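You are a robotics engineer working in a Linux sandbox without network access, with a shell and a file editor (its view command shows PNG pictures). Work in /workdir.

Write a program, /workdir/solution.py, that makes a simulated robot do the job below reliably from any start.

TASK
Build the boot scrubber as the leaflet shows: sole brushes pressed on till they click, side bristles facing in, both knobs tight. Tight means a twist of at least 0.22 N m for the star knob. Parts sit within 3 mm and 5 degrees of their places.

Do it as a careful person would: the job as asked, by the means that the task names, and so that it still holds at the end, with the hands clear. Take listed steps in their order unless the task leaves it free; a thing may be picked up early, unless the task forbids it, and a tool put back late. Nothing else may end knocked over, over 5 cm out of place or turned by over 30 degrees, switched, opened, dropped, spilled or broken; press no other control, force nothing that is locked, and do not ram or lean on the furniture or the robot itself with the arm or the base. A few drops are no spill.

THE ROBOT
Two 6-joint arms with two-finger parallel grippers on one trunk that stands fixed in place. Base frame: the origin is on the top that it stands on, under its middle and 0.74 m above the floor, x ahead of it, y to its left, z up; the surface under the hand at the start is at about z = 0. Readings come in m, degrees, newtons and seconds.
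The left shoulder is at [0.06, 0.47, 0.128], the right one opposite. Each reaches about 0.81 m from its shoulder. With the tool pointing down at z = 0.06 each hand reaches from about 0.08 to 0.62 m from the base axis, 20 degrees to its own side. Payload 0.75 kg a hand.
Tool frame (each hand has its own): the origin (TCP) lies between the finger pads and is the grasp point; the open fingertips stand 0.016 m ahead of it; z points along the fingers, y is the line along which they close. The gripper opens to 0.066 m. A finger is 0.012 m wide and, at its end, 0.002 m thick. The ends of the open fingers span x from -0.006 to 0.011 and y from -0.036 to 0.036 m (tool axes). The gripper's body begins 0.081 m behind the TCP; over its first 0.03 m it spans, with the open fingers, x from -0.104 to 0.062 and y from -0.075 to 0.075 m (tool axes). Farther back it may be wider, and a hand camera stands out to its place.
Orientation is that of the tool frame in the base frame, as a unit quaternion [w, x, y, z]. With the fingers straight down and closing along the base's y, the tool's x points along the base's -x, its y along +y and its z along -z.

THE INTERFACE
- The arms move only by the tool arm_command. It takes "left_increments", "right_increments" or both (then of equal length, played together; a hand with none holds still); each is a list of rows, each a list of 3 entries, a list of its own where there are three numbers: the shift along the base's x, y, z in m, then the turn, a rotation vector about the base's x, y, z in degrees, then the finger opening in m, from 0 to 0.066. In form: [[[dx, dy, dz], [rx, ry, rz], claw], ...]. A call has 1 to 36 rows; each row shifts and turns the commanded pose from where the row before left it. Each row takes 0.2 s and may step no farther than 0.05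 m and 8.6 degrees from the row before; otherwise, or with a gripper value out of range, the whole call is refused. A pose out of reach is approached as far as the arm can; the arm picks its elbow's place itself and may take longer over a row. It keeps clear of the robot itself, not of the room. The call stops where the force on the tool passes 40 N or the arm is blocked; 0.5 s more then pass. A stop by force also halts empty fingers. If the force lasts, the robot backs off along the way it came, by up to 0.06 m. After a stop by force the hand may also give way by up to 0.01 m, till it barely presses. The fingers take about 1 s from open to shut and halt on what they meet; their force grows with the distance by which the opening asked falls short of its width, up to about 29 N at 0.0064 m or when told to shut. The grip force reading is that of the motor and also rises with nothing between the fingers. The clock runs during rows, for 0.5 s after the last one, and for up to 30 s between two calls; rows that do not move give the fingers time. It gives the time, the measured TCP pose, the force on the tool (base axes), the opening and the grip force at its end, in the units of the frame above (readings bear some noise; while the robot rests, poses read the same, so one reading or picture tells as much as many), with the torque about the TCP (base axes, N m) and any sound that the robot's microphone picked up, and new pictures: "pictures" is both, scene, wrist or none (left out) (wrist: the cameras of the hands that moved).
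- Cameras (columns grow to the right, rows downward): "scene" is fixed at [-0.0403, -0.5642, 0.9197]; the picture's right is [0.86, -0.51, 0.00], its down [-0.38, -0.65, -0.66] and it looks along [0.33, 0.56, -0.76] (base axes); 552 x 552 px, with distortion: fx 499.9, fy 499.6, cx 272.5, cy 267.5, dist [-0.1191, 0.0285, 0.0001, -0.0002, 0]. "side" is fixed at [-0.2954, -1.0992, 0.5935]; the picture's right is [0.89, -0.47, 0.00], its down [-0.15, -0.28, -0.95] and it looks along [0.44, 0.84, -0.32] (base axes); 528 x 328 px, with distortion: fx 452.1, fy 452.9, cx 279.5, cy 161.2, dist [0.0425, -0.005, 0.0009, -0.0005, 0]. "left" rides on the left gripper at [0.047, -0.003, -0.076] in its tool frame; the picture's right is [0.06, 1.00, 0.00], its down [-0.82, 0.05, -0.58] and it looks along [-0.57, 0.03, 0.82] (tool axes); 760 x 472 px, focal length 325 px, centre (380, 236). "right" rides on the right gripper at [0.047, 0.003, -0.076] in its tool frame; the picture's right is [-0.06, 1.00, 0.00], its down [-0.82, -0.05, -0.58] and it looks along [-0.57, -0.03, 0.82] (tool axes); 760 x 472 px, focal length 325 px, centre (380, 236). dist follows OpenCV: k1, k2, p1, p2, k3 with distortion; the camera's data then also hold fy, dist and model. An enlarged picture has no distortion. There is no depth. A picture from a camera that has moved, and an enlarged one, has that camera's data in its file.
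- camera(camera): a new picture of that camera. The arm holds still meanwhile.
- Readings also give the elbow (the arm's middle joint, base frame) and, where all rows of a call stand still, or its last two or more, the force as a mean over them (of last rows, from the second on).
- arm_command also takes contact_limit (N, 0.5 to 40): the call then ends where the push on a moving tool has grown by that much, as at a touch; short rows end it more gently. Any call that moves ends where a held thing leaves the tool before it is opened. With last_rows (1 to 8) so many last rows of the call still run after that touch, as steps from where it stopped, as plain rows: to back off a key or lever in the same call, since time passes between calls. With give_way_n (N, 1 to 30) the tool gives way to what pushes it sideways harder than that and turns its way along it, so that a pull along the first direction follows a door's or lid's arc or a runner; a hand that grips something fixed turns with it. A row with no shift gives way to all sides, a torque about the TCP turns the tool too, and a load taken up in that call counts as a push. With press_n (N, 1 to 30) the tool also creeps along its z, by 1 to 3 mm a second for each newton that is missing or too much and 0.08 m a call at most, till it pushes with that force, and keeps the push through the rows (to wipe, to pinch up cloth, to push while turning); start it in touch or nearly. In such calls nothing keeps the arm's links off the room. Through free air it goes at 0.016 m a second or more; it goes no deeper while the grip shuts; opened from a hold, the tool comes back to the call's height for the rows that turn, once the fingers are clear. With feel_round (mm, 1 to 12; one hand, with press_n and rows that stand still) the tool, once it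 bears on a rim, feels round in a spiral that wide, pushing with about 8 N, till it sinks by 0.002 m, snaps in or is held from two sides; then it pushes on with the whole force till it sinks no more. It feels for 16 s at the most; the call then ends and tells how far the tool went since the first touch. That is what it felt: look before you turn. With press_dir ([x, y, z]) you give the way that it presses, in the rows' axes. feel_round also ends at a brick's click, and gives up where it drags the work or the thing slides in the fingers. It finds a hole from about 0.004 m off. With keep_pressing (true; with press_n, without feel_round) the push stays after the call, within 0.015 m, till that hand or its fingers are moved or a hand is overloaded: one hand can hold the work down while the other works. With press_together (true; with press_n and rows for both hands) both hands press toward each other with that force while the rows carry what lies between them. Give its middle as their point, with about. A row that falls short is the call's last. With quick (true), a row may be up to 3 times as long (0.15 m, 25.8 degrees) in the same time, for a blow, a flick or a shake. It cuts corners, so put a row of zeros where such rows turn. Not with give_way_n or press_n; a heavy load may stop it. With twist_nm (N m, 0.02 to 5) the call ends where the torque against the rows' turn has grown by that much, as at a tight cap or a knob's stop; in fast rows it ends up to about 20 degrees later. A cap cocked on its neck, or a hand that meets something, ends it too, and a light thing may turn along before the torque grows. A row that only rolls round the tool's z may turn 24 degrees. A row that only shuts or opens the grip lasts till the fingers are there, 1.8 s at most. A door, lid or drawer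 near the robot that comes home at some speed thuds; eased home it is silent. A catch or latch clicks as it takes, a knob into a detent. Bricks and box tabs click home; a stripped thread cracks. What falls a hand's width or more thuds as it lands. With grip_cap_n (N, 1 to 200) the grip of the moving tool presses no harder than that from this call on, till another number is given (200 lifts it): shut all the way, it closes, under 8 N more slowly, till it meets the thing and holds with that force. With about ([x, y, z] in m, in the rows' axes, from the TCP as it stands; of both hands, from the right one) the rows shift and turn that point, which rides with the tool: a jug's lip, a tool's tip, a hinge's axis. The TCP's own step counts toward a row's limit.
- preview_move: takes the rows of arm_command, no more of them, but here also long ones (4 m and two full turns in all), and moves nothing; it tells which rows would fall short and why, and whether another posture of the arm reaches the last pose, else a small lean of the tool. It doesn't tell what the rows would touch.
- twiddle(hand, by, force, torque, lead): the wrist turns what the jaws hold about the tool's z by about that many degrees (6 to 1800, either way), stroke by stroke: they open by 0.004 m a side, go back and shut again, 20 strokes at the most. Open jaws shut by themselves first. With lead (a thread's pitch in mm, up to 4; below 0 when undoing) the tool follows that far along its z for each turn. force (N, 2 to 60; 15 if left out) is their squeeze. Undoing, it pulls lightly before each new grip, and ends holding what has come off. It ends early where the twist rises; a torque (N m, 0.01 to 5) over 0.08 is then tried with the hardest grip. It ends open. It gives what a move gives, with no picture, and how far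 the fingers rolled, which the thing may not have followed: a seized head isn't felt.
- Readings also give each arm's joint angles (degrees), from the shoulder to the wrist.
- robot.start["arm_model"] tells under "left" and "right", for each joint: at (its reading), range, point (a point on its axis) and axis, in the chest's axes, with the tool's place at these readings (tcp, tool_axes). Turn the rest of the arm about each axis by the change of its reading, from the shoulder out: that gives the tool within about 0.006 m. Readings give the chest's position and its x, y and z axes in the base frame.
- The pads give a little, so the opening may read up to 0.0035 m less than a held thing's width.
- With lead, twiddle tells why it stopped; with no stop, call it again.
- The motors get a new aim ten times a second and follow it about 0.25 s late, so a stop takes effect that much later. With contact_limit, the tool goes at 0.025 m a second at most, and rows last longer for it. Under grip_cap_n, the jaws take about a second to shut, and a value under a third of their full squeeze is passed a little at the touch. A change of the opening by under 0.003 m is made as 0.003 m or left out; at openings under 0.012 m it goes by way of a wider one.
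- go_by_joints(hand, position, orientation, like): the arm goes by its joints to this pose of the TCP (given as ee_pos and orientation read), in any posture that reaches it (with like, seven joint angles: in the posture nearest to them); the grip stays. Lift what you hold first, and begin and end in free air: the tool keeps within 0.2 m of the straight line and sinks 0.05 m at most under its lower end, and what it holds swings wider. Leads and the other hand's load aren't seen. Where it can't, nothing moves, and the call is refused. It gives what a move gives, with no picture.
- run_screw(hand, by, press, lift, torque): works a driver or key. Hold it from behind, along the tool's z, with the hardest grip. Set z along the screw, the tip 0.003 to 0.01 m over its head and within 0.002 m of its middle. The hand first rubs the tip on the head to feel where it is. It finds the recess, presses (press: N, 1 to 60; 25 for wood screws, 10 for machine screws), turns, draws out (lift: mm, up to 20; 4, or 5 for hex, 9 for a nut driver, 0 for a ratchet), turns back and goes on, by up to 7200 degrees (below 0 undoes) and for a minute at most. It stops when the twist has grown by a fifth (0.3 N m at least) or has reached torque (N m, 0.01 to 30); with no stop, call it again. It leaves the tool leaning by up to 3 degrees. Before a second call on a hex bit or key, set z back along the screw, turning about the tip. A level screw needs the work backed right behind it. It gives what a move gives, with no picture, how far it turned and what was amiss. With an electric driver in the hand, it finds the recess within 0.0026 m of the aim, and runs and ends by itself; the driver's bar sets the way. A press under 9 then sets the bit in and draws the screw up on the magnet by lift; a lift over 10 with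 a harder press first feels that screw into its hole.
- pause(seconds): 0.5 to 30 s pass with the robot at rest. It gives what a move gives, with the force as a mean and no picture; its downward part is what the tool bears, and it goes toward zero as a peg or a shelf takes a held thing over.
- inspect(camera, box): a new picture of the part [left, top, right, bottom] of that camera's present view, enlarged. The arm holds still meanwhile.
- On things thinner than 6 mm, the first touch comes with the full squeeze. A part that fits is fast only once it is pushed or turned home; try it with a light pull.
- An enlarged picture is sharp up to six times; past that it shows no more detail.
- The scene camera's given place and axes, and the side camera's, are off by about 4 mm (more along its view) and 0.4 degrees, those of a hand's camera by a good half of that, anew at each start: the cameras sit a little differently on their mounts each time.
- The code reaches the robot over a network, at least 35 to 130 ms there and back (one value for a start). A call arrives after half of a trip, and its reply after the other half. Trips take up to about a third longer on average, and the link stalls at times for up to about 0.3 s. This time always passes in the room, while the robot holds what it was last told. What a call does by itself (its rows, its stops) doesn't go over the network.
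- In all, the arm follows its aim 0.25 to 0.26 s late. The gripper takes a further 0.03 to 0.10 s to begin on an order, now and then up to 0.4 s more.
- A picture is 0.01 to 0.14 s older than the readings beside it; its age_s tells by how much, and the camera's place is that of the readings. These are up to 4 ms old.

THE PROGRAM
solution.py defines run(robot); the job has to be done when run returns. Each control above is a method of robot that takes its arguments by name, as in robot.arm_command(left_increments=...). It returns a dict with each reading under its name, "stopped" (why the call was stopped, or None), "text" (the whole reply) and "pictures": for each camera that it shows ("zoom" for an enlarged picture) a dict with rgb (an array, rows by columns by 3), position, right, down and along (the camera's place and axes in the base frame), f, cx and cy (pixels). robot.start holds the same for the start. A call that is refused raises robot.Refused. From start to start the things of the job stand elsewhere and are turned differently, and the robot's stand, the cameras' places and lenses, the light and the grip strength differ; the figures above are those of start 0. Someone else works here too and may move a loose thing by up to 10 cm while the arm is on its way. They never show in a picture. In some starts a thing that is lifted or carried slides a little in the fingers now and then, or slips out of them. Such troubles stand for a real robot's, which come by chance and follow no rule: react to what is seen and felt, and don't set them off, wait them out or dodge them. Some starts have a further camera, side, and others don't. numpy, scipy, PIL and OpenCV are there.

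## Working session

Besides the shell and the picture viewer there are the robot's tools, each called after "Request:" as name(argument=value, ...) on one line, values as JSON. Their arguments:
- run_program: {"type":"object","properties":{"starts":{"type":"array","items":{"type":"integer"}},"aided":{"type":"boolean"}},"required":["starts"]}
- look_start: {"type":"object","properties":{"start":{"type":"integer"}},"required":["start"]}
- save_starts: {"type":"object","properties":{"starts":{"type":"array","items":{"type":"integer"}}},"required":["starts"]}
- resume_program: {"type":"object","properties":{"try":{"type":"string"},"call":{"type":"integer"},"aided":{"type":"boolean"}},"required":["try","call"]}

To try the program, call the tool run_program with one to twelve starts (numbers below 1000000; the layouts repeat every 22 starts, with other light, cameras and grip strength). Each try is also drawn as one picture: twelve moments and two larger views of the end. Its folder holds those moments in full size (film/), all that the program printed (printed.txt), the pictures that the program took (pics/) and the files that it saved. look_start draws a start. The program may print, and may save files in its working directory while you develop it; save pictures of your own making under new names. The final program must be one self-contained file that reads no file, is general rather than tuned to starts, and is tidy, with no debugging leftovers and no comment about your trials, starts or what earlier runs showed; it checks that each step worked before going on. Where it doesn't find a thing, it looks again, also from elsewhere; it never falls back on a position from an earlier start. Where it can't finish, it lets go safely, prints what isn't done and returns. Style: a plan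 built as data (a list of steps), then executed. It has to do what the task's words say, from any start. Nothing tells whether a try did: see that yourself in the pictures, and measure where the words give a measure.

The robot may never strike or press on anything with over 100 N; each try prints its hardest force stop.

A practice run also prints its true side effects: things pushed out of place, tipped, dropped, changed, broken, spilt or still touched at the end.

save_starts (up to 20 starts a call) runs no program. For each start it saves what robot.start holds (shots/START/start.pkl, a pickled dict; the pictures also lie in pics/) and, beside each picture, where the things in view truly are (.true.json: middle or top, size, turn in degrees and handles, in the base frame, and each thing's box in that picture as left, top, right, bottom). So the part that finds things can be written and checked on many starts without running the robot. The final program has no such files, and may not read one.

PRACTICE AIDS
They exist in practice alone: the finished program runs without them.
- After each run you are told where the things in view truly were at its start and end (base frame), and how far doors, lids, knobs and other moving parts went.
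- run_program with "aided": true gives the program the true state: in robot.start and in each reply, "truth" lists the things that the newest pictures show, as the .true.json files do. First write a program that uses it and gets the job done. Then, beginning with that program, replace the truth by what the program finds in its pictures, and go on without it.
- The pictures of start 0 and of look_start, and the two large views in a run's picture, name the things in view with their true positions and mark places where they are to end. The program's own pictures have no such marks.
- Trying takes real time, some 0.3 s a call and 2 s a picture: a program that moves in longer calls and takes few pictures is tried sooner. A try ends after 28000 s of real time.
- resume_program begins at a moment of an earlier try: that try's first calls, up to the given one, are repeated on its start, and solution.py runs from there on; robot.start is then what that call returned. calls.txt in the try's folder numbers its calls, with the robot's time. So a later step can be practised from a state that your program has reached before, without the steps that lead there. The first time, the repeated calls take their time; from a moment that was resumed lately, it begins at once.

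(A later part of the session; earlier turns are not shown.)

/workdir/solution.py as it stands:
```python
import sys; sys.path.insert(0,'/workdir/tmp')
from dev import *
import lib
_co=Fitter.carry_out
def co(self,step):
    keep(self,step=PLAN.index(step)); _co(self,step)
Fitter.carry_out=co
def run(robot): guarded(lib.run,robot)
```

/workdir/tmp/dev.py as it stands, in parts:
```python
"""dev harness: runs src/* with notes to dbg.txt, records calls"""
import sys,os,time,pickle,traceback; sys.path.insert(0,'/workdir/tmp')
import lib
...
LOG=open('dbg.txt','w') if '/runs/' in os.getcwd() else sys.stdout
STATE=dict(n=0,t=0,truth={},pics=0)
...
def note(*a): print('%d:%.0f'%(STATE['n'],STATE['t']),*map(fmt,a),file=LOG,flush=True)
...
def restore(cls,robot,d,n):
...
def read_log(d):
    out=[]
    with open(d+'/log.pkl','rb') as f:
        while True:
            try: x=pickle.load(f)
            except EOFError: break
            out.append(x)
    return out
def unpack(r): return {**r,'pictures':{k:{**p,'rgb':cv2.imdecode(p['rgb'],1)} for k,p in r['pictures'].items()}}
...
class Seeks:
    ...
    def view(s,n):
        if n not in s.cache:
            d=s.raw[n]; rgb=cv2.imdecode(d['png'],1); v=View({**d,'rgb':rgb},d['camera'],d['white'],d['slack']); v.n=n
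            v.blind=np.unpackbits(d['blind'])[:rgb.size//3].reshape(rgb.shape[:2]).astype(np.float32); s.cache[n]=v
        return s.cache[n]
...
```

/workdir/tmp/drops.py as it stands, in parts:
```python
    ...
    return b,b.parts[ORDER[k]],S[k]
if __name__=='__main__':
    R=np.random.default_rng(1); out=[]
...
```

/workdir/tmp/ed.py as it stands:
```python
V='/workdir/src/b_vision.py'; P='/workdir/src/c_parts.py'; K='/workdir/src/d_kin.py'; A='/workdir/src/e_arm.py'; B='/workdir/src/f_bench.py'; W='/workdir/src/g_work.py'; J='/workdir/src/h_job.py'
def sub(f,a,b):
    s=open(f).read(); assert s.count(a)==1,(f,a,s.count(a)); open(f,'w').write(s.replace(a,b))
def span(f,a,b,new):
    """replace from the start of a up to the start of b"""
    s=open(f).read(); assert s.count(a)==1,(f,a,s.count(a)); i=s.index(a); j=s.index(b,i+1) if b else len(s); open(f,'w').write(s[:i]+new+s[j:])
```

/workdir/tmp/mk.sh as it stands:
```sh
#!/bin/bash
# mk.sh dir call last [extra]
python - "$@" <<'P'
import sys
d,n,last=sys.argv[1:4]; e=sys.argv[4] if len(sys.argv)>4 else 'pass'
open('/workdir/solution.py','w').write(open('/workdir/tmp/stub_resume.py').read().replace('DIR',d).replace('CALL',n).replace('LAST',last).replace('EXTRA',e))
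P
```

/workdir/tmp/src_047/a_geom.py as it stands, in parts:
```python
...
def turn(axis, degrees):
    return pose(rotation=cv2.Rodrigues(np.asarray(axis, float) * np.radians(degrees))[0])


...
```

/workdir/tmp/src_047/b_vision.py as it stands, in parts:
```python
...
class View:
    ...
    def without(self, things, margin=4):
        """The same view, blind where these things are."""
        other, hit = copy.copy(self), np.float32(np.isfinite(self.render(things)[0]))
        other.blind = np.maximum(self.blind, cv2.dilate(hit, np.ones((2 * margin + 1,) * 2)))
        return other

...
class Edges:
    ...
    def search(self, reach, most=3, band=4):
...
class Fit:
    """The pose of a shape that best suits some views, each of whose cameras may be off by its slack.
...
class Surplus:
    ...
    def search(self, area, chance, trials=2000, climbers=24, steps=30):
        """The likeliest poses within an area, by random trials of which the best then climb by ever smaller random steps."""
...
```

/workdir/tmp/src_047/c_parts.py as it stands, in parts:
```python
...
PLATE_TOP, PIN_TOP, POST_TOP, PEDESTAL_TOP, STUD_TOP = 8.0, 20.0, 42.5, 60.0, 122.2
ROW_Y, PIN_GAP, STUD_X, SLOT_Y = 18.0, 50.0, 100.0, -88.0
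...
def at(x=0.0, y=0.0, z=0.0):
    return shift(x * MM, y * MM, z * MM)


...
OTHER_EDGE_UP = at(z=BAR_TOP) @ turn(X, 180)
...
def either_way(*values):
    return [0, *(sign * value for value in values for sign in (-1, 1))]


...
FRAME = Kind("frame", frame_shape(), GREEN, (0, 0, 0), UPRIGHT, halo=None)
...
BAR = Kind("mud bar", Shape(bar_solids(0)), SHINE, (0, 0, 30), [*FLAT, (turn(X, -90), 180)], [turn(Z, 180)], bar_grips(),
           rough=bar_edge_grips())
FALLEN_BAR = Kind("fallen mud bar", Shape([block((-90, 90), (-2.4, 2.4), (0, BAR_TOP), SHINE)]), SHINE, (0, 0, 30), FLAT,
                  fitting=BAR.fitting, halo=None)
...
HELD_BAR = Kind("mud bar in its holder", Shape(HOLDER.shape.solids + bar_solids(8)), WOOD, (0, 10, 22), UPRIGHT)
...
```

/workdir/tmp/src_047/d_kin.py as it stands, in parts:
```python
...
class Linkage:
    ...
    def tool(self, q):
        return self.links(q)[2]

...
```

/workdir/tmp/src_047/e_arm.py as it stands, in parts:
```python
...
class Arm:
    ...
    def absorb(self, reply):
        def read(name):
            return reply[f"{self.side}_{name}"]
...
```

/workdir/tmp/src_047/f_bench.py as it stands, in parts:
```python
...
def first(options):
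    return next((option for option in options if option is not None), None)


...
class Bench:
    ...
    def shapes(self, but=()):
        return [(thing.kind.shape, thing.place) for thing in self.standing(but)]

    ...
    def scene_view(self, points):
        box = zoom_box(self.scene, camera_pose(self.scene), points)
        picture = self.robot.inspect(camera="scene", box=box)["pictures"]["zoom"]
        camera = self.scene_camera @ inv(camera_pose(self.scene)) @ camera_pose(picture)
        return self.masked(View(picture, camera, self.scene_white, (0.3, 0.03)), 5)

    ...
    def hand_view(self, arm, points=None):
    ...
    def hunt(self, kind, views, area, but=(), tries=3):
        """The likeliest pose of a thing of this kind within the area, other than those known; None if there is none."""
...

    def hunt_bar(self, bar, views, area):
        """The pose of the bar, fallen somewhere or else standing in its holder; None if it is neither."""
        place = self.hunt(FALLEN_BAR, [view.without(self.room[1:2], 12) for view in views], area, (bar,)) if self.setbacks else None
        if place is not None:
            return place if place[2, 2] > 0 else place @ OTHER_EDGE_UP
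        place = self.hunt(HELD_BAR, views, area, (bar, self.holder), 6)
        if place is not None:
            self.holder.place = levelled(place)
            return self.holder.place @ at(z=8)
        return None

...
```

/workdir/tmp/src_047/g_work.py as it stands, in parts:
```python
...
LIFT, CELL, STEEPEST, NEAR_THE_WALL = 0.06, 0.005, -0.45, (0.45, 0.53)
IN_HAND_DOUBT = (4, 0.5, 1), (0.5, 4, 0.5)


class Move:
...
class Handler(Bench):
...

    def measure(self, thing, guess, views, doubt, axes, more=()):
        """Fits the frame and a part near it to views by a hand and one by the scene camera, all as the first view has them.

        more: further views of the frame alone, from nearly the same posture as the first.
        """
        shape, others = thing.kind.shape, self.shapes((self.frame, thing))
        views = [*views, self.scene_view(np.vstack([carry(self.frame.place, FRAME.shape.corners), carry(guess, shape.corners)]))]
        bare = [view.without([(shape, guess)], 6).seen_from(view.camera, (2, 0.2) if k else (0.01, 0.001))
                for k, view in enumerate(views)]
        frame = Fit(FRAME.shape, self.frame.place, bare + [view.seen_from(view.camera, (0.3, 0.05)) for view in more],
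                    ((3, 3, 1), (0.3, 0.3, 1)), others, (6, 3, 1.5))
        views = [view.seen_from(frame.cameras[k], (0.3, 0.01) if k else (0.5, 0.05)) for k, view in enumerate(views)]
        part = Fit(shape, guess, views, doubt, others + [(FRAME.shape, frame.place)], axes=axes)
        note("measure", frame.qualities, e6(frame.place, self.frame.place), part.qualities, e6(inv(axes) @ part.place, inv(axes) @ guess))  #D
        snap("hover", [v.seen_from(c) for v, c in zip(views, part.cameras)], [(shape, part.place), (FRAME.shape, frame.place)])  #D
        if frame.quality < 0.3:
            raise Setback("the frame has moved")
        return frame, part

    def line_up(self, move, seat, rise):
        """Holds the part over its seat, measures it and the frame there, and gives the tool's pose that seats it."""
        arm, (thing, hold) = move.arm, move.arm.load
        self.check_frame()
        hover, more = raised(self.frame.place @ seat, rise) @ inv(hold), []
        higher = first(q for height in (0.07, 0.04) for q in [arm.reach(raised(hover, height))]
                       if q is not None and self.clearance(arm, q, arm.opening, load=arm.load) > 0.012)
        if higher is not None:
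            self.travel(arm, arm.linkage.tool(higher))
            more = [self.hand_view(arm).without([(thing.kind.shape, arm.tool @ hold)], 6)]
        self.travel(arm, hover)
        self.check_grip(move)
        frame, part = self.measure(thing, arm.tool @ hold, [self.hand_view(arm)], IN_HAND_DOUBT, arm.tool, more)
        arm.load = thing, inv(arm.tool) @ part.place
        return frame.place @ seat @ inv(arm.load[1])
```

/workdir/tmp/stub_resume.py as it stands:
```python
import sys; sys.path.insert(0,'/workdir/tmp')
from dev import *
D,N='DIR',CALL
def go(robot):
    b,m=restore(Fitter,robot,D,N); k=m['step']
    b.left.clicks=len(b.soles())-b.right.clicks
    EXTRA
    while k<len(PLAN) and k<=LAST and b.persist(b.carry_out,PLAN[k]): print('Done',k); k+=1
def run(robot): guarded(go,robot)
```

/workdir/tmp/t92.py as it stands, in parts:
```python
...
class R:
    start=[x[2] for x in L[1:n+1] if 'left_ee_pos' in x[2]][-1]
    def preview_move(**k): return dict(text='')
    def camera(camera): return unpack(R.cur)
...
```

Request:
run_program(starts=[111,113,116,119,121])

```text
start 111: the program ran to its end; ended at 1504 s after 613 calls; force stops 0; side effects: none; picture: runs/047_start111/film.png
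truly, at the start (base frame, m): scrubber frame middle [0.31, 0.108, 0.061], turned -86.0 degrees; mud bar middle [0.477, 0.151, 0.038], turned -85.0 degrees; blue side brush middle [0.307, -0.105, 0.033], turned -88.0 degrees; blue side brush middle [0.213, -0.187, 0.032], turned 91.0 degrees; black sole brush middle [0.234, 0.342, 0.025], turned -85.0 degrees; yellow sole brush middle [0.288, 0.285, 0.031], turned -90.0 degrees; black sole brush middle [0.29, 0.43, 0.025], turned -103.0 degrees; star knob middle [0.613, 0.391, 0.015], turned -70.0 degrees; star knob middle [0.265, 0.513, 0.015], turned 86.0 degrees; yellow glove cap middle [0.4, -0.385, 0.036], turned -90.0 degrees; blower unit middle [0.316, -0.6, 0.043], turned -90.0 degrees; blue filter cover middle [0.26, -0.348, 0.022], turned -90.0 degrees; sole brush board middle [0.328, 0.349, 0.004], turned -90.0 degrees; short tube middle [0.475, -0.385, 0.052], turned -90.0 degrees; orange boot nozzle middle [0.383, -0.311, 0.048], turned -90.0 degrees; long tube middle [0.475, -0.311, 0.082], turned -90.0 degrees
truly, at the end (base frame, m): scrubber frame middle [0.31, 0.108, 0.061], turned -86.0 degrees; mud bar middle [0.222, 0.102, 0.038], turned -86.0 degrees; blue side brush middle [0.321, 0.193, 0.085], turned 94.0 degrees; blue side brush middle [0.334, 0.025, 0.085], turned -86.0 degrees; black sole brush middle [0.332, 0.059, 0.031], turned 94.0 degrees; yellow sole brush middle [0.328, 0.109, 0.031], turned -86.0 degrees; black sole brush middle [0.324, 0.159, 0.031], turned -86.0 degrees; star knob middle [0.32, 0.209, 0.124], turned 84.0 degrees; star knob middle [0.335, 0.01, 0.124], turned 24.0 degrees; sole brush board middle [0.328, 0.349, 0.004], turned -90.0 degrees; air filter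 middle [0.26, -0.892, 0.019], turned 0.0 degrees; handle board middle [0.26, -1.08, 0.074], turned 0.0 degrees; long green panel middle [0.26, -1.12, 0.029], turned 0.0 degrees; orange boot nozzle middle [0.383, -0.889, 0.048], turned -90.0 degrees; filter board middle [0.36, -0.852, 0.012], turned -90.0 degrees; bar holder middle [0.476, 0.151, 0.011], turned -85.0 degrees
Done: yellow sole brush on the middle pins
Done: first black sole brush on outer pins
Done: second black sole brush on outer pins
Done: mud bar in its slots
Done: first side brush on its stud
Done: second side brush on its stud
Done: first star knob tight
Done: second star knob tight

start 113: the program ran to its end; ended at 1517 s after 624 calls; force stops 0; side effects: none; picture: runs/047_start113/film.png
truly, at the start (base frame, m): scrubber frame middle [0.279, 0.106, 0.061], turned -88.0 degrees; mud bar middle [0.466, 0.134, 0.038], turned -74.0 degrees; blue side brush middle [0.338, -0.109, 0.033], turned -78.0 degrees; blue side brush middle [0.356, -0.195, 0.033], turned -78.0 degrees; black sole brush middle [0.326, 0.371, 0.025], turned -113.0 degrees; yellow sole brush middle [0.317, 0.287, 0.031], turned -92.0 degrees; black sole brush middle [0.361, 0.497, 0.021], turned 89.0 degrees; star knob middle [0.506, 0.386, 0.016], turned -92.0 degrees; star knob middle [0.474, 0.335, 0.023], turned -16.0 degrees; yellow glove cap middle [0.4, -0.385, 0.036], turned -90.0 degrees; blower unit middle [0.316, -0.6, 0.043], turned -90.0 degrees; blue filter cover middle [0.26, -0.348, 0.022], turned -90.0 degrees; orange boot nozzle middle [0.383, -0.311, 0.048], turned -90.0 degrees; short tube middle [0.475, -0.385, 0.052], turned -90.0 degrees; long tube middle [0.475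, -0.311, 0.082], turned -90.0 degrees; cover board middle [0.36, -0.348, 0.012], turned -90.0 degrees
truly, at the end (base frame, m): scrubber frame middle [0.279, 0.106, 0.061], turned -88.0 degrees; mud bar middle [0.191, 0.104, 0.038], turned -88.0 degrees; blue side brush middle [0.293, 0.191, 0.085], turned 92.0 degrees; blue side brush middle [0.3, 0.023, 0.085], turned -87.0 degrees; black sole brush middle [0.295, 0.157, 0.031], turned 92.0 degrees; yellow sole brush middle [0.297, 0.107, 0.031], turned -88.0 degrees; black sole brush middle [0.299, 0.057, 0.031], turned -88.0 degrees; star knob middle [0.301, 0.007, 0.124], turned -41.0 degrees; star knob middle [0.293, 0.207, 0.124], turned -38.0 degrees; sole brush board middle [0.359, 0.349, 0.004], turned -92.0 degrees; air filter middle [0.26, -0.892, 0.019], turned 0.0 degrees; handle board middle [0.26, -1.08, 0.074], turned 0.0 degrees; long green panel middle [0.26, -1.12, 0.029], turned 0.0 degrees; orange boot nozzle middle [0.383, -0.889, 0.048], turned -90.0 degrees; bar holder middle [0.464, 0.134, 0.011], turned -75.0 degrees; filter board middle [0.36, -0.852, 0.012], turned -90.0 degrees
Done: yellow sole brush on the middle pins
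Done: first black sole brush on outer pins
Done: second black sole brush on outer pins
Done: mud bar in its slots
Done: first side brush on its stud
Done: second side brush on its stud
Done: first star knob tight
Done: second star knob tight

start 116: the program ran to its end; ended at 1334 s after 606 calls; force stops 0; side effects: none; picture: runs/047_start116/film.png
truly, at the start (base frame, m): scrubber frame middle [0.254, 0.112, 0.061], turned -19.0 degrees; mud bar middle [0.483, 0.063, 0.038], turned -93.0 degrees; blue side brush middle [0.421, -0.107, 0.032], turned 86.0 degrees; blue side brush middle [0.307, -0.187, 0.033], turned -99.0 degrees; black sole brush middle [0.249, 0.364, 0.031], turned -93.0 degrees; yellow sole brush middle [0.246, 0.3, 0.031], turned -93.0 degrees; black sole brush middle [0.294, 0.479, 0.022], turned 87.0 degrees; star knob middle [0.56, 0.38, 0.015], turned -39.0 degrees; star knob middle [0.462, 0.216, 0.015], turned 74.0 degrees; yellow glove cap middle [0.4, -0.385, 0.036], turned -90.0 degrees; blower unit middle [0.316, -0.6, 0.043], turned -90.0 degrees; blue filter cover middle [0.26, -0.348, 0.022], turned -90.0 degrees; sole brush board middle [0.289, 0.362, 0.004], turned -93.0 degrees; orange boot nozzle middle [0.383, -0.311, 0.048], turned -90.0 degrees; short tube middle [0.475, -0.385, 0.052], turned -90.0 degrees; long tube middle [0.475, -0.311, 0.082], turned -90.0 degrees
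truly, at the end (base frame, m): scrubber frame middle [0.253, 0.114, 0.061], turned -20.0 degrees; mud bar middle [0.222, 0.032, 0.054], turned 160.0 degrees; blue side brush middle [0.421, -0.107, 0.032], turned 86.0 degrees; blue side brush middle [0.307, -0.187, 0.033], turned -99.0 degrees; black sole brush middle [0.212, 0.148, 0.031], turned 160.0 degrees; yellow sole brush middle [0.259, 0.131, 0.031], turned -20.0 degrees; black sole brush middle [0.306, 0.114, 0.031], turned 160.0 degrees; star knob middle [0.56, 0.38, 0.015], turned -39.0 degrees; star knob middle [0.462, 0.216, 0.015], turned 74.0 degrees; sole brush board middle [0.289, 0.363, 0.004], turned -93.0 degrees; air filter middle [0.26, -0.892, 0.019], turned 0.0 degrees; handle board middle [0.26, -1.08, 0.074], turned 0.0 degrees; long green panel middle [0.26, -1.12, 0.029], turned 0.0 degrees; orange boot nozzle middle [0.383, -0.889, 0.048], turned -90.0 degrees; filter board middle [0.36, -0.852, 0.012], turned -90.0 degrees; long green panel middle [0.26, -1.16, 0.029], turned 0.0 degrees
Done: yellow sole brush on the middle pins
Done: first black sole brush on outer pins
Done: second black sole brush on outer pins
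Setback: the mud bar wouldn't go on
Setback: the mud bar has moved
Setback: the mud bar wasn't found
Setback: the mud bar wasn't found
Setback: the mud bar has moved
Setback: the mud bar wasn't found
Setback: the mud bar has moved
Setback: the mud bar has moved
Not done: mud bar in its slots
Not done: first side brush on its stud
Not done: second side brush on its stud
Not done: first star knob tight
Not done: second star knob tight

start 119: the program ran to its end; ended at 1460 s after 618 calls; force stops 0; side effects: none; picture: runs/047_start119/film.png
truly, at the start (base frame, m): scrubber frame middle [0.213, 0.099, 0.061], turned -9.0 degrees; mud bar middle [0.452, 0.075, 0.038], turned -60.0 degrees; blue side brush middle [0.368, -0.08, 0.033], turned -98.0 degrees; blue side brush middle [0.219, -0.198, 0.033], turned 64.0 degrees; black sole brush middle [0.29, 0.355, 0.031], turned -90.0 degrees; yellow sole brush middle [0.29, 0.291, 0.031], turned -90.0 degrees; black sole brush middle [0.338, 0.478, 0.022], turned 64.0 degrees; star knob middle [0.183, 0.489, 0.015], turned 16.0 degrees; star knob middle [0.494, 0.307, 0.015], turned 131.0 degrees; yellow glove cap middle [0.4, -0.385, 0.036], turned -90.0 degrees; blower unit middle [0.316, -0.6, 0.043], turned -90.0 degrees; blue filter cover middle [0.26, -0.348, 0.022], turned -90.0 degrees; orange boot nozzle middle [0.383, -0.311, 0.048], turned -90.0 degrees; short tube middle [0.475, -0.385, 0.052], turned -90.0 degrees; long tube middle [0.475, -0.311, 0.082], turned -90.0 degrees; cover board middle [0.36, -0.348, 0.012], turned -90.0 degrees
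truly, at the end (base frame, m): scrubber frame middle [0.213, 0.1, 0.061], turned -9.0 degrees; mud bar middle [0.2, 0.012, 0.038], turned -9.0 degrees; blue side brush middle [0.298, 0.104, 0.085], turned -7.0 degrees; blue side brush middle [0.132, 0.13, 0.085], turned 171.0 degrees; black sole brush middle [0.166, 0.125, 0.031], turned 171.0 degrees; yellow sole brush middle [0.216, 0.117, 0.031], turned -9.0 degrees; black sole brush middle [0.265, 0.11, 0.031], turned 171.0 degrees; star knob middle [0.314, 0.102, 0.124], turned -92.0 degrees; star knob middle [0.117, 0.133, 0.124], turned -21.0 degrees; sole brush board middle [0.33, 0.355, 0.004], turned -90.0 degrees; air filter middle [0.26, -0.892, 0.019], turned 0.0 degrees; handle board middle [0.26, -1.08, 0.074], turned 0.0 degrees; long green panel middle [0.26, -1.12, 0.029], turned 0.0 degrees; orange boot nozzle middle [0.383, -0.889, 0.048], turned -90.0 degrees; filter board middle [0.36, -0.852, 0.012], turned -90.0 degrees; long green panel middle [0.26, -1.16, 0.029], turned 0.0 degrees
Done: yellow sole brush on the middle pins
Setback: the left arm was stopped: stopped in row 6 (left hand): the held thing left the tool; the commanded pose is now the measured one
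Done: first black sole brush on outer pins
Done: second black sole brush on outer pins
Done: mud bar in its slots
Done: first side brush on its stud
Done: second side brush on its stud
Done: first star knob tight
Done: second star knob tight

start 121: the program ran to its end; ended at 1584 s after 681 calls; force stops 0; side effects: none; picture: runs/047_start121/film.png
truly, at the start (base frame, m): scrubber frame middle [0.278, 0.113, 0.061], turned -96.0 degrees; mud bar middle [0.443, 0.099, 0.038], turned -98.0 degrees; blue side brush middle [0.399, -0.145, 0.03], turned 102.0 degrees; blue side brush middle [0.171, -0.175, 0.033], turned 85.0 degrees; black sole brush middle [0.256, 0.45, 0.025], turned 152.0 degrees; yellow sole brush middle [0.3, 0.336, 0.025], turned -86.0 degrees; black sole brush middle [0.487, 0.483, 0.024], turned 50.0 degrees; star knob middle [0.447, 0.25, 0.015], turned -168.0 degrees; star knob middle [0.456, 0.404, 0.023], turned -173.0 degrees; yellow glove cap middle [0.4, -0.385, 0.036], turned -90.0 degrees; blower unit middle [0.316, -0.6, 0.043], turned -90.0 degrees; blue filter cover middle [0.26, -0.348, 0.022], turned -90.0 degrees; orange boot nozzle middle [0.383, -0.311, 0.048], turned -90.0 degrees; short tube middle [0.475, -0.385, 0.052], turned -90.0 degrees; long tube middle [0.475, -0.311, 0.082], turned -90.0 degrees; cover board middle [0.36, -0.348, 0.012], turned -90.0 degrees
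truly, at the end (base frame, m): scrubber frame middle [0.278, 0.113, 0.061], turned -96.0 degrees; mud bar middle [0.19, 0.121, 0.038], turned -96.0 degrees; blue side brush middle [0.286, 0.028, 0.085], turned -96.0 degrees; blue side brush middle [0.303, 0.195, 0.085], turned 83.0 degrees; black sole brush middle [0.301, 0.161, 0.031], turned -96.0 degrees; yellow sole brush middle [0.295, 0.111, 0.031], turned -96.0 degrees; black sole brush middle [0.29, 0.061, 0.031], turned -96.0 degrees; star knob middle [0.306, 0.211, 0.124], turned 132.0 degrees; star knob middle [0.285, 0.012, 0.124], turned 132.0 degrees; sole brush board middle [0.37, 0.389, 0.004], turned -84.0 degrees; air filter middle [0.26, -0.892, 0.019], turned 0.0 degrees; handle board middle [0.26, -1.08, 0.074], turned 0.0 degrees; long green panel middle [0.26, -1.12, 0.029], turned 0.0 degrees; orange boot nozzle middle [0.383, -0.889, 0.048], turned -90.0 degrees; filter board middle [0.36, -0.852, 0.012], turned -90.0 degrees; long green panel middle [0.26, -1.16, 0.029], turned 0.0 degrees
Done: yellow sole brush on the middle pins
Done: first black sole brush on outer pins
Done: second black sole brush on outer pins
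Done: mud bar in its slots
Done: first side brush on its stud
Done: second side brush on its stud
Done: first star knob tight
Done: second star knob tight
```

```bash
cd /workdir; grep -n "KEPT 3" runs/047_start116/dbg.txt | head -3; awk '/KEPT 3 step/{f=1} f' runs/047_start116/dbg.txt | grep -vE "cand|route|preview|in step|stock| frame " | sed 's/stopped in row [0-9]* (\(left\|right\) hand): //g' | cut -c1-175 | head -90
```

```text
253:229:486 KEPT 3 step
269:244:516 KEPT 3 seat step
302:327:699 KEPT 3 step
229:486 KEPT 3 step
236:497 seek mud bar <480.0 67.3 8.0|y-2.4 t0.0>
236:497 ground 0 [8.00 8.00 8.00 8.00] <480.0 67.3 8.0|y-2.4 t0.0>
236:497 plan mud bar 384 1.4 left <-0.4 0.0 48.0|y90.0 t168.0> <223.1 30.2 8.0|y-108.4 t0.0> 0.027 0.016
239:507 pre <480.2 66.8 7.8|y-2.4 t0.2> (0.935 0.762 0.878) [0.25 -0.47 -0.20 -0.12 -0.12 -0.04]
242:513 at grip [0.53 0.43 1.29 -0.96 -0.39 -0.59] [1.10 -0.40 1.50]
243:514 shut 0.0043 0.005 [-0.20 1.40 5.90] [-0.25 0.13 -2.16 0.06 0.03 0.03]
244:516 lifted 0.0043 [-2.30 1.10 -3.20]
244:516 KEPT 3 seat step
250:525 measure (0.111 0.567 0.601) [-0.80 0.70 -0.55 0.02 -0.02 -0.01] (0.355 0.0777) [0.12 -0.68 -0.61 -0.37 -1.42 -0.06]
256:543 tipped [-0.99 -0.86 44.0 -1.88 -0.45 0.00] [-7.90 11.4 20.8] 0.0044
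263:548 measure (0.832 0.601 0.775) [-0.59 -0.57 0.08 -0.01 0.02 -0.10] (0.242 0.105) [0.86 0.15 1.03 0.06 -7.41 1.44]
269:566 tipped [-1.83 -0.38 40.9 -1.26 -0.56 -0.60] [-0.70 8.10 22.4] 0.0044
276:571 measure (0.4 0.622 0.618) [-1.06 0.09 -0.14 -0.09 0.10 -0.06] (0.365 0.0996) [-6.29 0.19 2.09 0.15 -10.1 -0.22]
282:590 tipped [-2.49 -2.99 40.0 -1.72 -0.51 -0.40] [-4.20 2.70 22.4] 0.0047
289:596 measure (0.81 0.637 0.679) [-0.08 -1.27 0.53 -0.04 -0.02 0.01] (0.709 0.134) [-9.75 0.62 6.57 0.57 -3.04 -0.89]
295:613 tipped [3.42 -0.89 30.2 -0.83 -0.43 0.37] [2.40 0.30 3.60] 0.0043
296:617 slid 6 0 [3.42 -0.89 30.0 -0.83 -0.43 0.37] [2.30 1.20 6.20] 0.0043
297:621 slid 6 0 [3.44 -1.00 30.1 -0.74 -0.57 0.39] [1.20 1.10 6.00] 0.0043
298:625 slid 8 0.7 [3.25 -1.00 30.0 -0.61 -0.59 0.18] [1.00 0.40 9.60] 0.0043
299:629 slid 8 1.3 [3.25 -1.31 29.8 -0.85 -0.66 0.15] [0.90 1.90 5.70] 0.0043
300:634 slid 12 1.3 [3.07 -1.73 29.6 -1.26 -0.94 0.23] [2.00 1.20 11.3] 0.0043
301:636 eased [1.40 0.09 30.1 -0.37 -0.65 0.09] [-0.40 1.90 0.30]
309:642 measure (0.822 0.632 0.642) [-0.17 -0.94 0.39 -0.05 -0.03 0.03] (0.861 0.891) [-11.3 0.53 7.63 -0.05 -12.3 -0.24]
315:660 tipped [-1.46 0.32 25.3 -0.07 -0.03 0.12] [-0.60 -0.50 0.80] 0.0042
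316:665 slid 6 0 [0.20 -1.38 8.63 -0.47 -0.35 -0.02] [-1.00 -0.40 6.80] 0.0042
317:669 slid 6 0 [0.21 -1.29 8.62 -0.58 -0.44 -0.15] [-1.70 1.10 7.20] 0.0042
318:673 slid 8 0.7 [-0.04 -1.84 8.31 -0.99 -0.75 -0.23] [-2.10 1.90 10.6] 0.0042
319:677 slid 8 1.3 [-0.60 -1.67 8.05 -1.09 -0.99 0.00] [-4.10 3.30 15.5] 0.0042
320:681 slid 12 1.3 [-0.96 -1.54 7.05 -2.04 -1.19 -0.21] [-2.20 1.90 13.7] 0.0043
321:684 eased [-1.09 0.51 7.85 -1.20 -0.97 -0.03] [-0.60 -2.40 -0.20]
322:686 SETBACK the mud bar wouldn't go on
323:686 noway left [79.0 15.3 96.0 -22.9 59.2 -109.4] None
323:686 KEPT q
327:699 KEPT 3 step
330:699 seek mud bar None
332:699 seek mud bar <254.2 29.2 79.3|y77.8 t36.4>
337:713 seek mud bar None
352:751 seek mud bar <500.8 66.9 8.0|y-2.2 t0.0>
354:758 seek mud bar <499.8 67.2 8.0|y178.0 t0.0>
354:758 ground 0 [8.00 8.00 8.00 8.00] <499.8 67.2 8.0|y178.0 t0.0>
354:758 plan mud bar 338 2.2 left <0.8 0.0 47.8|y-90.0 t156.0> <221.0 32.1 8.0|y70.9 t0.0> 0.027 0.016
356:764 pre <499.7 67.2 8.0|y177.7 t0.0> (0.0687 0) [-0.05 0.03 0.00 0.00 -0.00 -0.26]
356:764 SETBACK the mud bar has moved
359:772 KEPT 3 step
362:772 seek mud bar <237.0 72.3 19.0|y-102.1 t32.8>
366:783 seek mud bar None
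381:820 seek mud bar None
396:856 seek mud bar <504.3 66.7 8.0|y177.8 t0.0>
400:868 seek mud bar None
400:868 SETBACK the mud bar wasn't found
403:878 KEPT 3 step
406:878 seek mud bar None
408:878 seek mud bar None
423:913 seek mud bar None
438:949 seek mud bar <504.0 66.8 8.0|y177.7 t0.0>
442:963 seek mud bar None
442:963 SETBACK the mud bar wasn't found
445:974 KEPT 3 step
448:974 seek mud bar None
450:974 seek mud bar <221.1 63.7 37.3|y77.9 t33.8>
454:985 seek mud bar None
469:1022 seek mud bar None
484:1058 seek mud bar <504.2 66.7 8.0|y177.8 t0.0>
486:1064 seek mud bar <498.7 67.1 8.0|y178.0 t0.0>
486:1064 ground 0 [8.00 8.00 8.00 8.00] <498.7 67.1 8.0|y178.0 t0.0>
486:1064 plan mud bar 340 2.2 left <0.8 0.0 47.8|y90.0 t156.0> <220.9 31.9 8.1|y70.9 t0.1> 0.027 0.016
488:1070 pre <497.9 67.3 8.0|y178.9 t0.0> (0 0) [-0.76 0.17 -0.00 -0.00 -0.00 0.91]
488:1070 SETBACK the mud bar has moved
491:1077 KEPT 3 step
494:1077 seek mud bar None
496:1077 seek mud bar None
511:1113 seek mud bar None
526:1148 seek mud bar <504.3 66.8 8.0|y177.7 t0.0>
530:1163 seek mud bar None
530:1163 SETBACK the mud bar wasn't found
533:1174 KEPT 3 step
536:1174 seek mud bar None
538:1174 seek mud bar None
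553:1209 seek mud bar <504.3 66.7 8.0|y177.8 t0.0>
555:1216 seek mud bar <500.5 67.3 8.0|y177.9 t0.0>
555:1216 ground 0 [8.00 8.00 8.00 8.00] <500.5 67.3 8.0|y177.9 t0.0>
555:1216 plan mud bar 338 2.2 left <0.8 0.0 47.8|y90.0 t156.0> <220.9 31.9 8.1|y70.9 t0.1> 0.027 0.016
557:1221 pre <502.6 68.3 8.0|y178.1 t0.0> (0 0) [2.16 0.95 0.00 0.00 0.00 0.18]
557:1221 SETBACK the mud bar has moved
560:1229 KEPT 3 step
563:1229 seek mud bar None
565:1229 seek mud bar <293.6 44.1 44.0|y77.9 t37.8>
569:1240 seek mud bar None
584:1278 seek mud bar None
```

```bash
cd /workdir/runs/047_start116; ls s*hover* | tr '\n' ' '; ls pics | sed -n 1,400p | awk -F_ '$1>=245 && $1<=340' | grep png | tr '\n' ' '
```

```text
s075_hover.jpg s092_hover.jpg s127_hover.jpg s155_hover.jpg s198_hover.jpg s229_hover.jpg s250_hover.jpg s263_hover.jpg s276_hover.jpg s289_hover.jpg s309_hover.jpg 262_left.png 265_left.png 267_zoom.png 268_zoom.png 269_zoom.png 270_zoom.png 272_left.png 274_left.png 278_left.png 284_zoom.png 286_left.png 288_left.png 289_zoom.png 298_zoom.png 300_left.png 302_left.png 303_zoom.png 312_zoom.png 314_left.png 316_left.png 317_zoom.png 325_zoom.png 327_left.png 330_left.png 331_zoom.png 
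```

View /workdir/runs/047_start116/s250_hover.jpg

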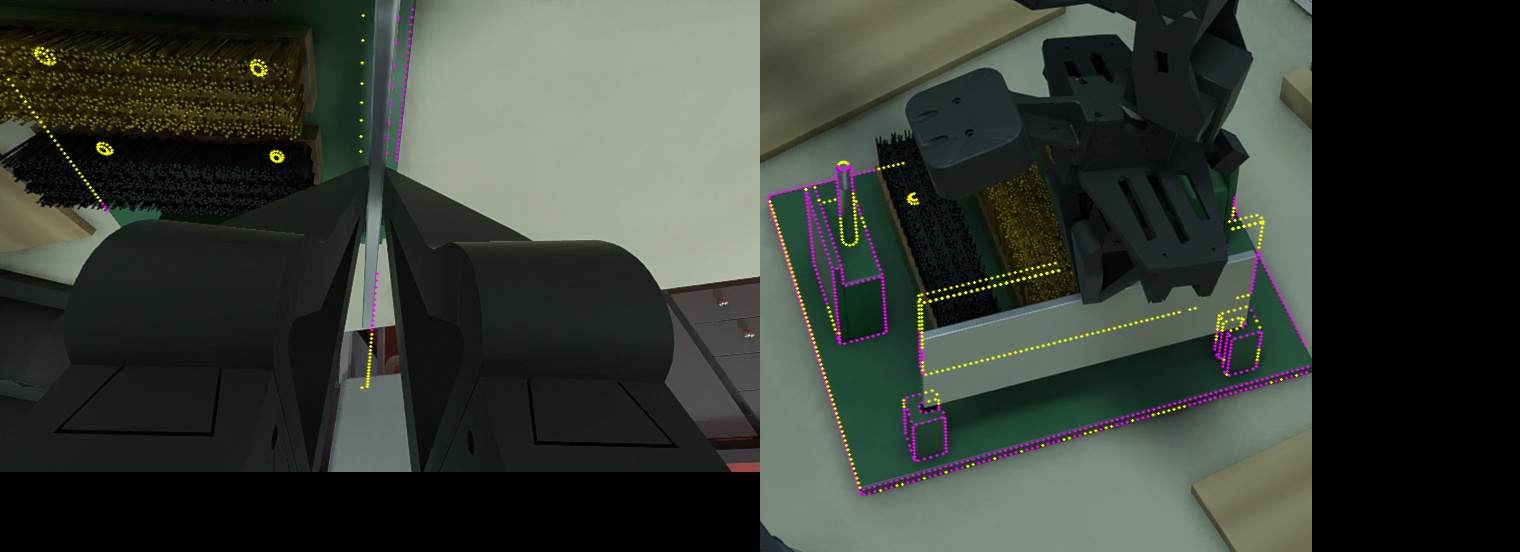

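```bash
cd /workdir; cat > tmp/t93.py <<'E'
import re,glob,sys
n=0
for f in sorted(glob.glob('/workdir/runs/0[34][0-9]_*/dbg.txt')):
    if f.split('/')[3][:3]<'035': continue
    step=None
    for l in open(f):
        m=re.search(r'KEPT (\d) seat',l)
        if m: step=m.group(1)
        m=re.match(r'(\d+):\d+ measure \((.*?)\) \[(.*?)\] \((.*?)\) \[(.*?)\]',l)
        if m and len(m.group(4).split())==2 and len(m.group(2).split())<=3:
            q=list(map(float,m.group(4).split())); e=list(map(float,m.group(5).split())); n+=1
            if max(q)<.5 or min(q)<.25 or abs(e[0])>6 or abs(e[2])>3 or abs(e[4])>5: print(f.split('/')[3],m.group(1),'step',step,q,e)
print(n)
E
python tmp/t93.py | cut -c1-130
```

```text
035_start33 608 step None [0.868, 0.378] [-5.83, 0.37, 0.71, -0.56, -15.3, -0.17]
035_start33 630 step None [0.811, 0.758] [-5.52, -0.22, -0.42, 0.14, -11.8, -0.04]
038_start46 466 step 5 [0.9, 0.912] [0.87, -5.41, 6.63, -1.81, -5.25, -1.0]
038_start46 581 step 7 [0.838, 0.0] [2.71, -0.2, -5.36, 0.37, 2.56, -1.07]
038_start51 311 step 3 [0.559, 0.539] [0.86, -0.27, 3.25, 0.69, 0.47, -0.69]
038_start58 140 step 0 [0.433, 0.909] [0.96, 1.16, -7.85, 0.09, -0.46, 0.92]
038_start58 216 step 1 [0.716, 0.92] [2.59, 0.21, 1.57, 0.1, 7.89, -0.29]
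038_start58 234 step 1 [0.77, 0.928] [4.45, 0.32, 4.48, -0.02, 8.17, -0.33]
038_start58 487 step 1 [0.608, 0.913] [0.92, 0.66, -4.47, -0.61, 2.58, -0.0]
038_start58 558 step 1 [0.795, 0.888] [0.72, 0.77, -3.68, -0.54, 2.12, -0.16]
038_start59 322 step 5 [0.89, 0.818] [1.18, -0.9, -3.2, 0.36, -0.17, -0.43]
038_start64 361 step 6 [0.775, 0.0] [-0.69, 0.05, 0.33, 0.86, -0.23, -0.08]
038_start64 498 step 7 [0.866, 0.0] [1.72, -0.03, -0.4, 1.49, 5.96, -0.67]
038_start65 190 step 1 [0.772, 0.177] [0.03, -0.32, -0.28, -0.15, -0.23, -0.18]
038_start65 229 step 2 [0.721, 0.921] [3.1, 0.87, -3.08, -0.6, 1.22, -1.45]
039_start71 378 step 2 [0.671, 0.909] [-3.74, -0.0, 3.61, -1.07, -6.65, 0.03]
039_start71 513 step 2 [0.666, 0.917] [-4.08, -0.17, 2.57, -0.39, -8.75, -0.44]
039_start71 630 step 2 [0.617, 0.909] [-3.49, 0.21, 0.9, -0.34, -6.39, -0.41]
039_start71 684 step 2 [0.582, 0.895] [-3.62, -0.21, 2.49, -0.53, -7.36, 0.18]
039_start71 764 step 2 [0.627, 0.929] [-2.67, -0.03, 2.26, -0.37, -7.38, 0.21]
039_start71 899 step 3 [0.706, 0.843] [0.08, -0.7, 7.29, -0.37, 1.19, 0.04]
039_start81 206 step 1 [0.597, 0.93] [-2.8, 0.3, 0.71, -0.71, -6.77, 0.65]
039_start81 322 step 1 [0.605, 0.922] [-2.83, 0.17, 1.01, -0.81, -6.63, 0.36]
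039_start81 494 step 1 [0.775, 0.915] [0.67, 0.18, -3.96, -0.6, -0.46, 0.06]
039_start81 923 step 4 [0.858, 0.904] [3.22, -0.1, 5.3, -0.27, 0.04, 0.38]
040_start37 95 step 0 [0.562, 0.904] [-1.13, 0.63, -3.63, -0.64, 0.21, -0.26]
040_start43 443 step 6 [0.876, 0.158] [1.43, 0.22, 1.01, -0.39, 6.79, -0.33]
042_start97 333 step 5 [0.727, 0.897] [-0.3, -2.66, 3.93, -2.99, -0.01, 0.43]
042_start97 392 step 6 [0.79, 0.482] [1.44, -0.98, -3.53, -0.11, 0.69, 0.24]
044_start104 422 step 6 [0.699, 0.67] [3.73, -0.42, -3.65, 0.13, 2.0, 0.03]
044_start94 283 step 4 [0.928, 0.0] [1.24, 0.08, -1.96, 0.62, -0.08, -0.09]
044_start94 356 step 5 [0.839, 0.0] [-0.01, 0.44, -2.03, -1.21, -0.28, 0.36]
046_start105 420 step 4 [0.908, 0.582] [-0.74, -0.12, 3.18, -0.18, -1.66, 0.22]
046_start105 497 step 6 [0.797, 0.177] [-0.93, -0.27, -1.32, -1.22, -1.86, 0.41]
046_start105 510 step 6 [0.833, 0.731] [-0.96, 0.5, -0.76, 0.38, -5.11, -0.35]
046_start106 529 step 7 [0.798, 0.0] [-2.28, 0.05, 1.05, -0.75, -2.16, 0.35]
046_start88 574 step 7 [0.847, 0.612] [3.41, -0.03, 0.49, -0.61, 5.14, 0.16]
046_start95 319 step 2 [0.778, 0.938] [2.44, 0.19, 1.23, -0.97, 6.6, 0.08]
046_start95 475 step 6 [0.89, 0.652] [1.63, 0.16, -0.94, -0.11, 5.2, -0.18]
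047_start113 528 step 7 [0.838, 0.146] [2.72, 0.0, 1.22, 0.24, 2.78, -0.05]
047_start116 250 step 3 [0.355, 0.0777] [0.12, -0.68, -0.61, -0.37, -1.42, -0.06]
047_start116 263 step 3 [0.242, 0.105] [0.86, 0.15, 1.03, 0.06, -7.41, 1.44]
047_start116 276 step 3 [0.365, 0.0996] [-6.29, 0.19, 2.09, 0.15, -10.1, -0.22]
047_start116 289 step 3 [0.709, 0.134] [-9.75, 0.62, 6.57, 0.57, -3.04, -0.89]
047_start116 309 step 3 [0.861, 0.891] [-11.3, 0.53, 7.63, -0.05, -12.3, -0.24]
047_start119 255 step 3 [0.74, 0.952] [-0.27, 0.04, 5.38, -0.46, 0.46, 0.04]
047_start119 536 step 7 [0.858, 0.725] [1.54, 0.14, 0.69, -0.28, 5.13, -0.11]
047_start121 339 step 3 [0.795, 0.569] [14.4, -0.21, -2.23, 0.42, -1.14, 0.43]
352
```

View /workdir/runs/047_start116/s309_hover.jpg

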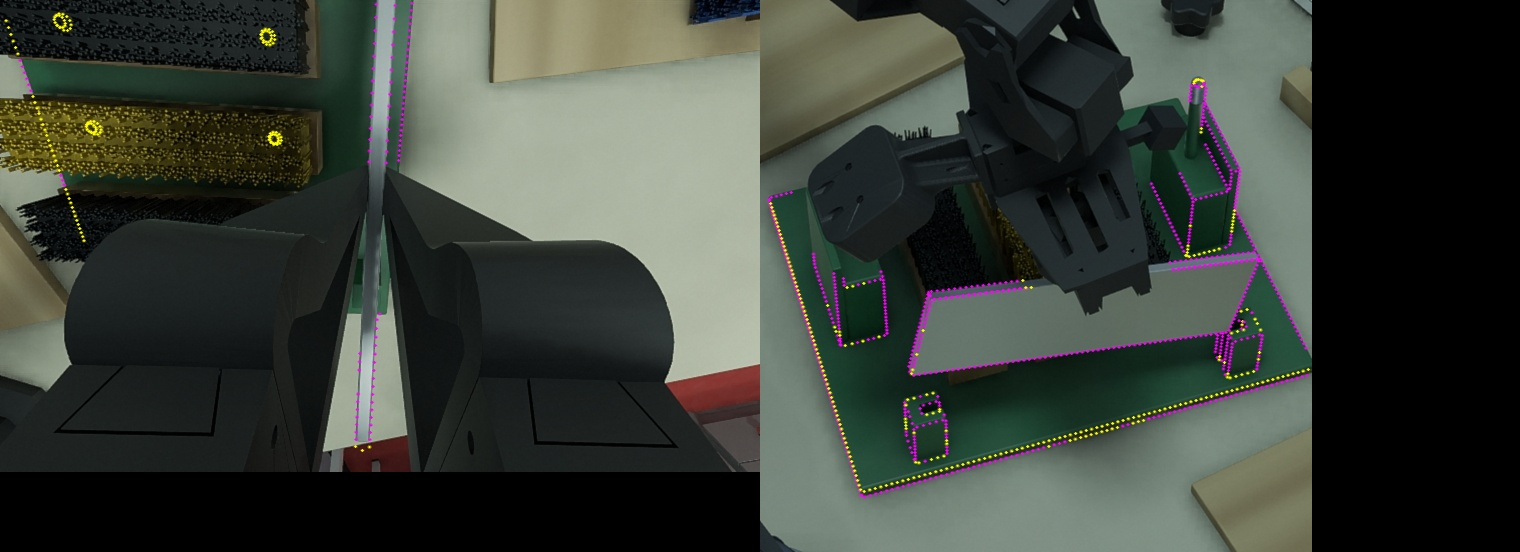

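```bash
cd /workdir/tmp; cat > e50.py <<'E'
from ed import *
sub(W,'''    def measure(self, thing, guess, views, doubt, axes, more=()):
        """Fits the frame and a part near it to views by a hand and one by the scene camera, all as the first view has them.

        more: further views of the frame alone, from nearly the same posture as the first.
        """''','''    def measure(self, thing, guess, views, doubt, axes, more=(), wider=()):
        """Fits the frame and a part near it to views by a hand and one by the scene camera, all as the first view has them.

        more: further views of the frame alone, from nearly the same posture as the first; wider: guesses to try if the first fails.
        """''')
sub(W,'''        part = Fit(shape, guess, views, doubt, others + [(FRAME.shape, frame.place)], axes=axes)
''','''        fit = functools.partial(Fit, shape, views=views, doubt=doubt, others=others + [(FRAME.shape, frame.place)], axes=axes)
        part = fit(guess)
        if part.quality < 0.6:
            note("wider", part.quality, part.qualities)  #D
            part = max([part, *map(fit, wider)], key=lambda other: other.quality + 0.12 * (other is part))
''')
sub(W,'''        frame, part = self.measure(thing, arm.tool @ hold, [self.hand_view(arm)], IN_HAND_DOUBT, arm.tool, more)
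''','''        frame, part = self.measure(thing, arm.tool @ hold, [self.hand_view(arm)], IN_HAND_DOUBT, arm.tool, more,
                                   [arm.tool @ slide @ hold for slide in SLIDES])
''')
sub(W,'''IN_HAND_DOUBT = (4, 0.5, 1), (0.5, 4, 0.5)
''','''IN_HAND_DOUBT = (4, 0.5, 1), (0.5, 4, 0.5)
SLIDES = [at(x, 0, z + 10) @ turn(Y, swing) @ at(z=-10) for x in either_way(12) for z in (-7, 0, 7, 14) for swing in either_way(12)]
''')
span(B,'    def hunt_bar(self, bar, views, area):','        place = self.hunt(HELD_BAR','''    def hunt_dropped_bar(self, bar, views, area):
        """The pose of the bar with one end or both in its slots, or else fallen anywhere; None if it is neither."""
        slots = self.frame.place @ at(0, SLOT_Y, PLATE_TOP)
        fits = [Fit(BAR.shape, slots @ at(z=90 * np.sin(np.radians(abs(tilt)))) @ turn(Y, tilt), views, ((5, 1, 3), (2, 2, 1)),
                    self.shapes((bar,)), axes=slots) for tilt in either_way(11)]
        best = max(fits, key=lambda fit: fit.quality)
        note("in slots", [fit.quality for fit in fits], best.place)  #D
        if best.quality > 0.55:
            return best.place
        place = self.hunt(FALLEN_BAR, [view.without(self.room[1:2], 12) for view in views], area, (bar,))
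        return place if place is None or place[2, 2] > 0 else place @ OTHER_EDGE_UP

    def hunt_bar(self, bar, views, area):
        """The pose of the bar, dropped somewhere or else standing in its holder; None if it is neither."""
        if self.setbacks and (place := self.hunt_dropped_bar(bar, views, area)) is not None:
            return place
''')
E
python e50.py; cat > t94.py <<'E'
import sys,time,re,glob; sys.path.insert(0,'/workdir/tmp')
from dev import *
import dev,io
def setup(d,k):
    L=read_log('/workdir/runs/'+d)
    class R:
        start=[x[2] for x in L[1:k+1] if 'left_ee_pos' in x[2]][-1]
        def preview_move(**k): return dict(text='')
        def camera(camera): return unpack(R.cur)
        def inspect(**k): return unpack(R.cur)
    b,m=restore(Fitter,R,d,k)
    def at_call(i):
        for a in b.arms.values(): a.absorb([x[2] for x in L[1:i+1] if a.side+'_ee_pos' in x[2]][-1])
        R.cur=L[i][2]; STATE['n']=i
    return L,b,at_call
if __name__=='__main__':
  for d in sys.argv[1:]:
    T=open('/workdir/runs/'+d+'/dbg.txt').read()
    for k,n,old in re.findall(r'(\d+):\d+ KEPT \d seat step\n(?:.*\n)*?(\d+):\d+ measure (.*)',T):
        k,n=int(k),int(n); L,b,at_call=setup(d,k); a=b.last_move.arm; t,hold=a.load
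        at_call(n-1); v=b.hand_view(a); at_call(n); dev.LOG=io.StringIO()
        try: f,p=b.measure(t,a.tool@hold,[v],IN_HAND_DOUBT,a.tool,(),[a.tool@s@hold for s in SLIDES])
        except Setback: pass
        o=dev.LOG.getvalue()
        if 'wider' in o: print(d,t.kind.name,old[old.index(']')+1:],'\n   ',o.split('\n')[0],'->',o[o.index(']',o.index('measure'))+1:].strip(),flush=True)
E
time (ls ../runs | grep -E "^04[2467]_" | xargs -P 2 -n 1 python t94.py)
```

```text
044_start104 mud bar  (0.599 0.526) [-2.67 -0.59 -2.46 0.56 -0.68 -0.37] 
    290:0 wider 0.559 (0.607 0.527) -> (0.607 0.527) [-1.40 -0.52 -2.65 0.59 -0.77 -0.38]
044_start94 yellow sole brush  (0.636 0.441) [-2.56 0.02 0.48 0.65 1.49 0.43] 
    75:0 wider 0.538 (0.642 0.441) -> (0.642 0.441) [-2.55 0.02 0.47 0.65 1.50 0.43]
047_start116 mud bar  (0.355 0.0777) [0.12 -0.68 -0.61 -0.37 -1.42 -0.06] 
    250:0 wider 0.136 (0.349 0.0831) -> (0.559 0.918) [4.85 0.52 22.0 0.79 -0.86 -0.43]
real	0m39.183s
user	1m7.001s
sys	0m5.869s
```

```bash
cd /workdir/tmp; cat > t95.py <<'E'
from t94 import *
def test(d,k,hi):
    L,b,at_call=setup(d,k); b.setbacks=1; bar=b.parts[-1]; bar.place=None; over=[]; hv=[]
    for i in range(k+2,hi):
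        if L[i][0]=='inspect' and len(over)<2: at_call(i); over.append(b.scene_view(np.zeros((2,3))+[[.2,0,0],[.3,.1,0]]))
        if L[i][0]=='camera': at_call(i); hv.append(b.hand_view(b.arms[L[i][1]['camera']]))
    dev.LOG=io.StringIO()
    for vs in (over,hv[:2],hv[2:7]+over): b.hunt_dropped_bar(bar,vs,[(.2,.21),(.0,.01)])
    print(d,[l for l in dev.LOG.getvalue().split('\n') if 'in slots' in l])
test('047_start116',327,353); test('047_start116',359,382); test('047_start116',229,240)
E
python t95.py
```

```text
047_start116 ['351:0 in slots (0.82 0.973 0.854) <224.1 30.7 26.7|y71.3 t10.3>', '351:0 in slots (0.851 0.849 0.788) <224.8 31.0 23.3|y70.9 t11.0>', '351:0 in slots (0.764 0.953 0.815) <224.8 31.1 25.9|y71.3 t10.4>']
047_start116 ['380:0 in slots (0.975 0.974 0.852) <225.3 32.1 23.1|y71.5 t9.9>', '380:0 in slots (0.843 0.843 0.792) <224.2 31.7 24.4|y70.9 t10.9>', '380:0 in slots (0.952 0.953 0.823) <224.9 31.3 25.4|y71.2 t10.4>']
047_start116 ['239:0 in slots (0 0 0.00443) <226.4 29.0 24.9|y71.7 t11.0>', '239:0 in slots (0.0095 0.165 0.0699) <223.3 30.0 26.1|y73.6 t3.1>', '239:0 in slots (0 0 0.00443) <226.4 29.0 24.9|y71.7 t11.0>']
```

```bash
cd /workdir; tmp/mk.sh 047_start116 327 3 "b.parts[-1].place=None; _p=b.take_stock; b.take_stock=lambda v:(setattr(b,'setbacks',max(1,b.setbacks)),_p(v))"
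```

```text
(no output)
```

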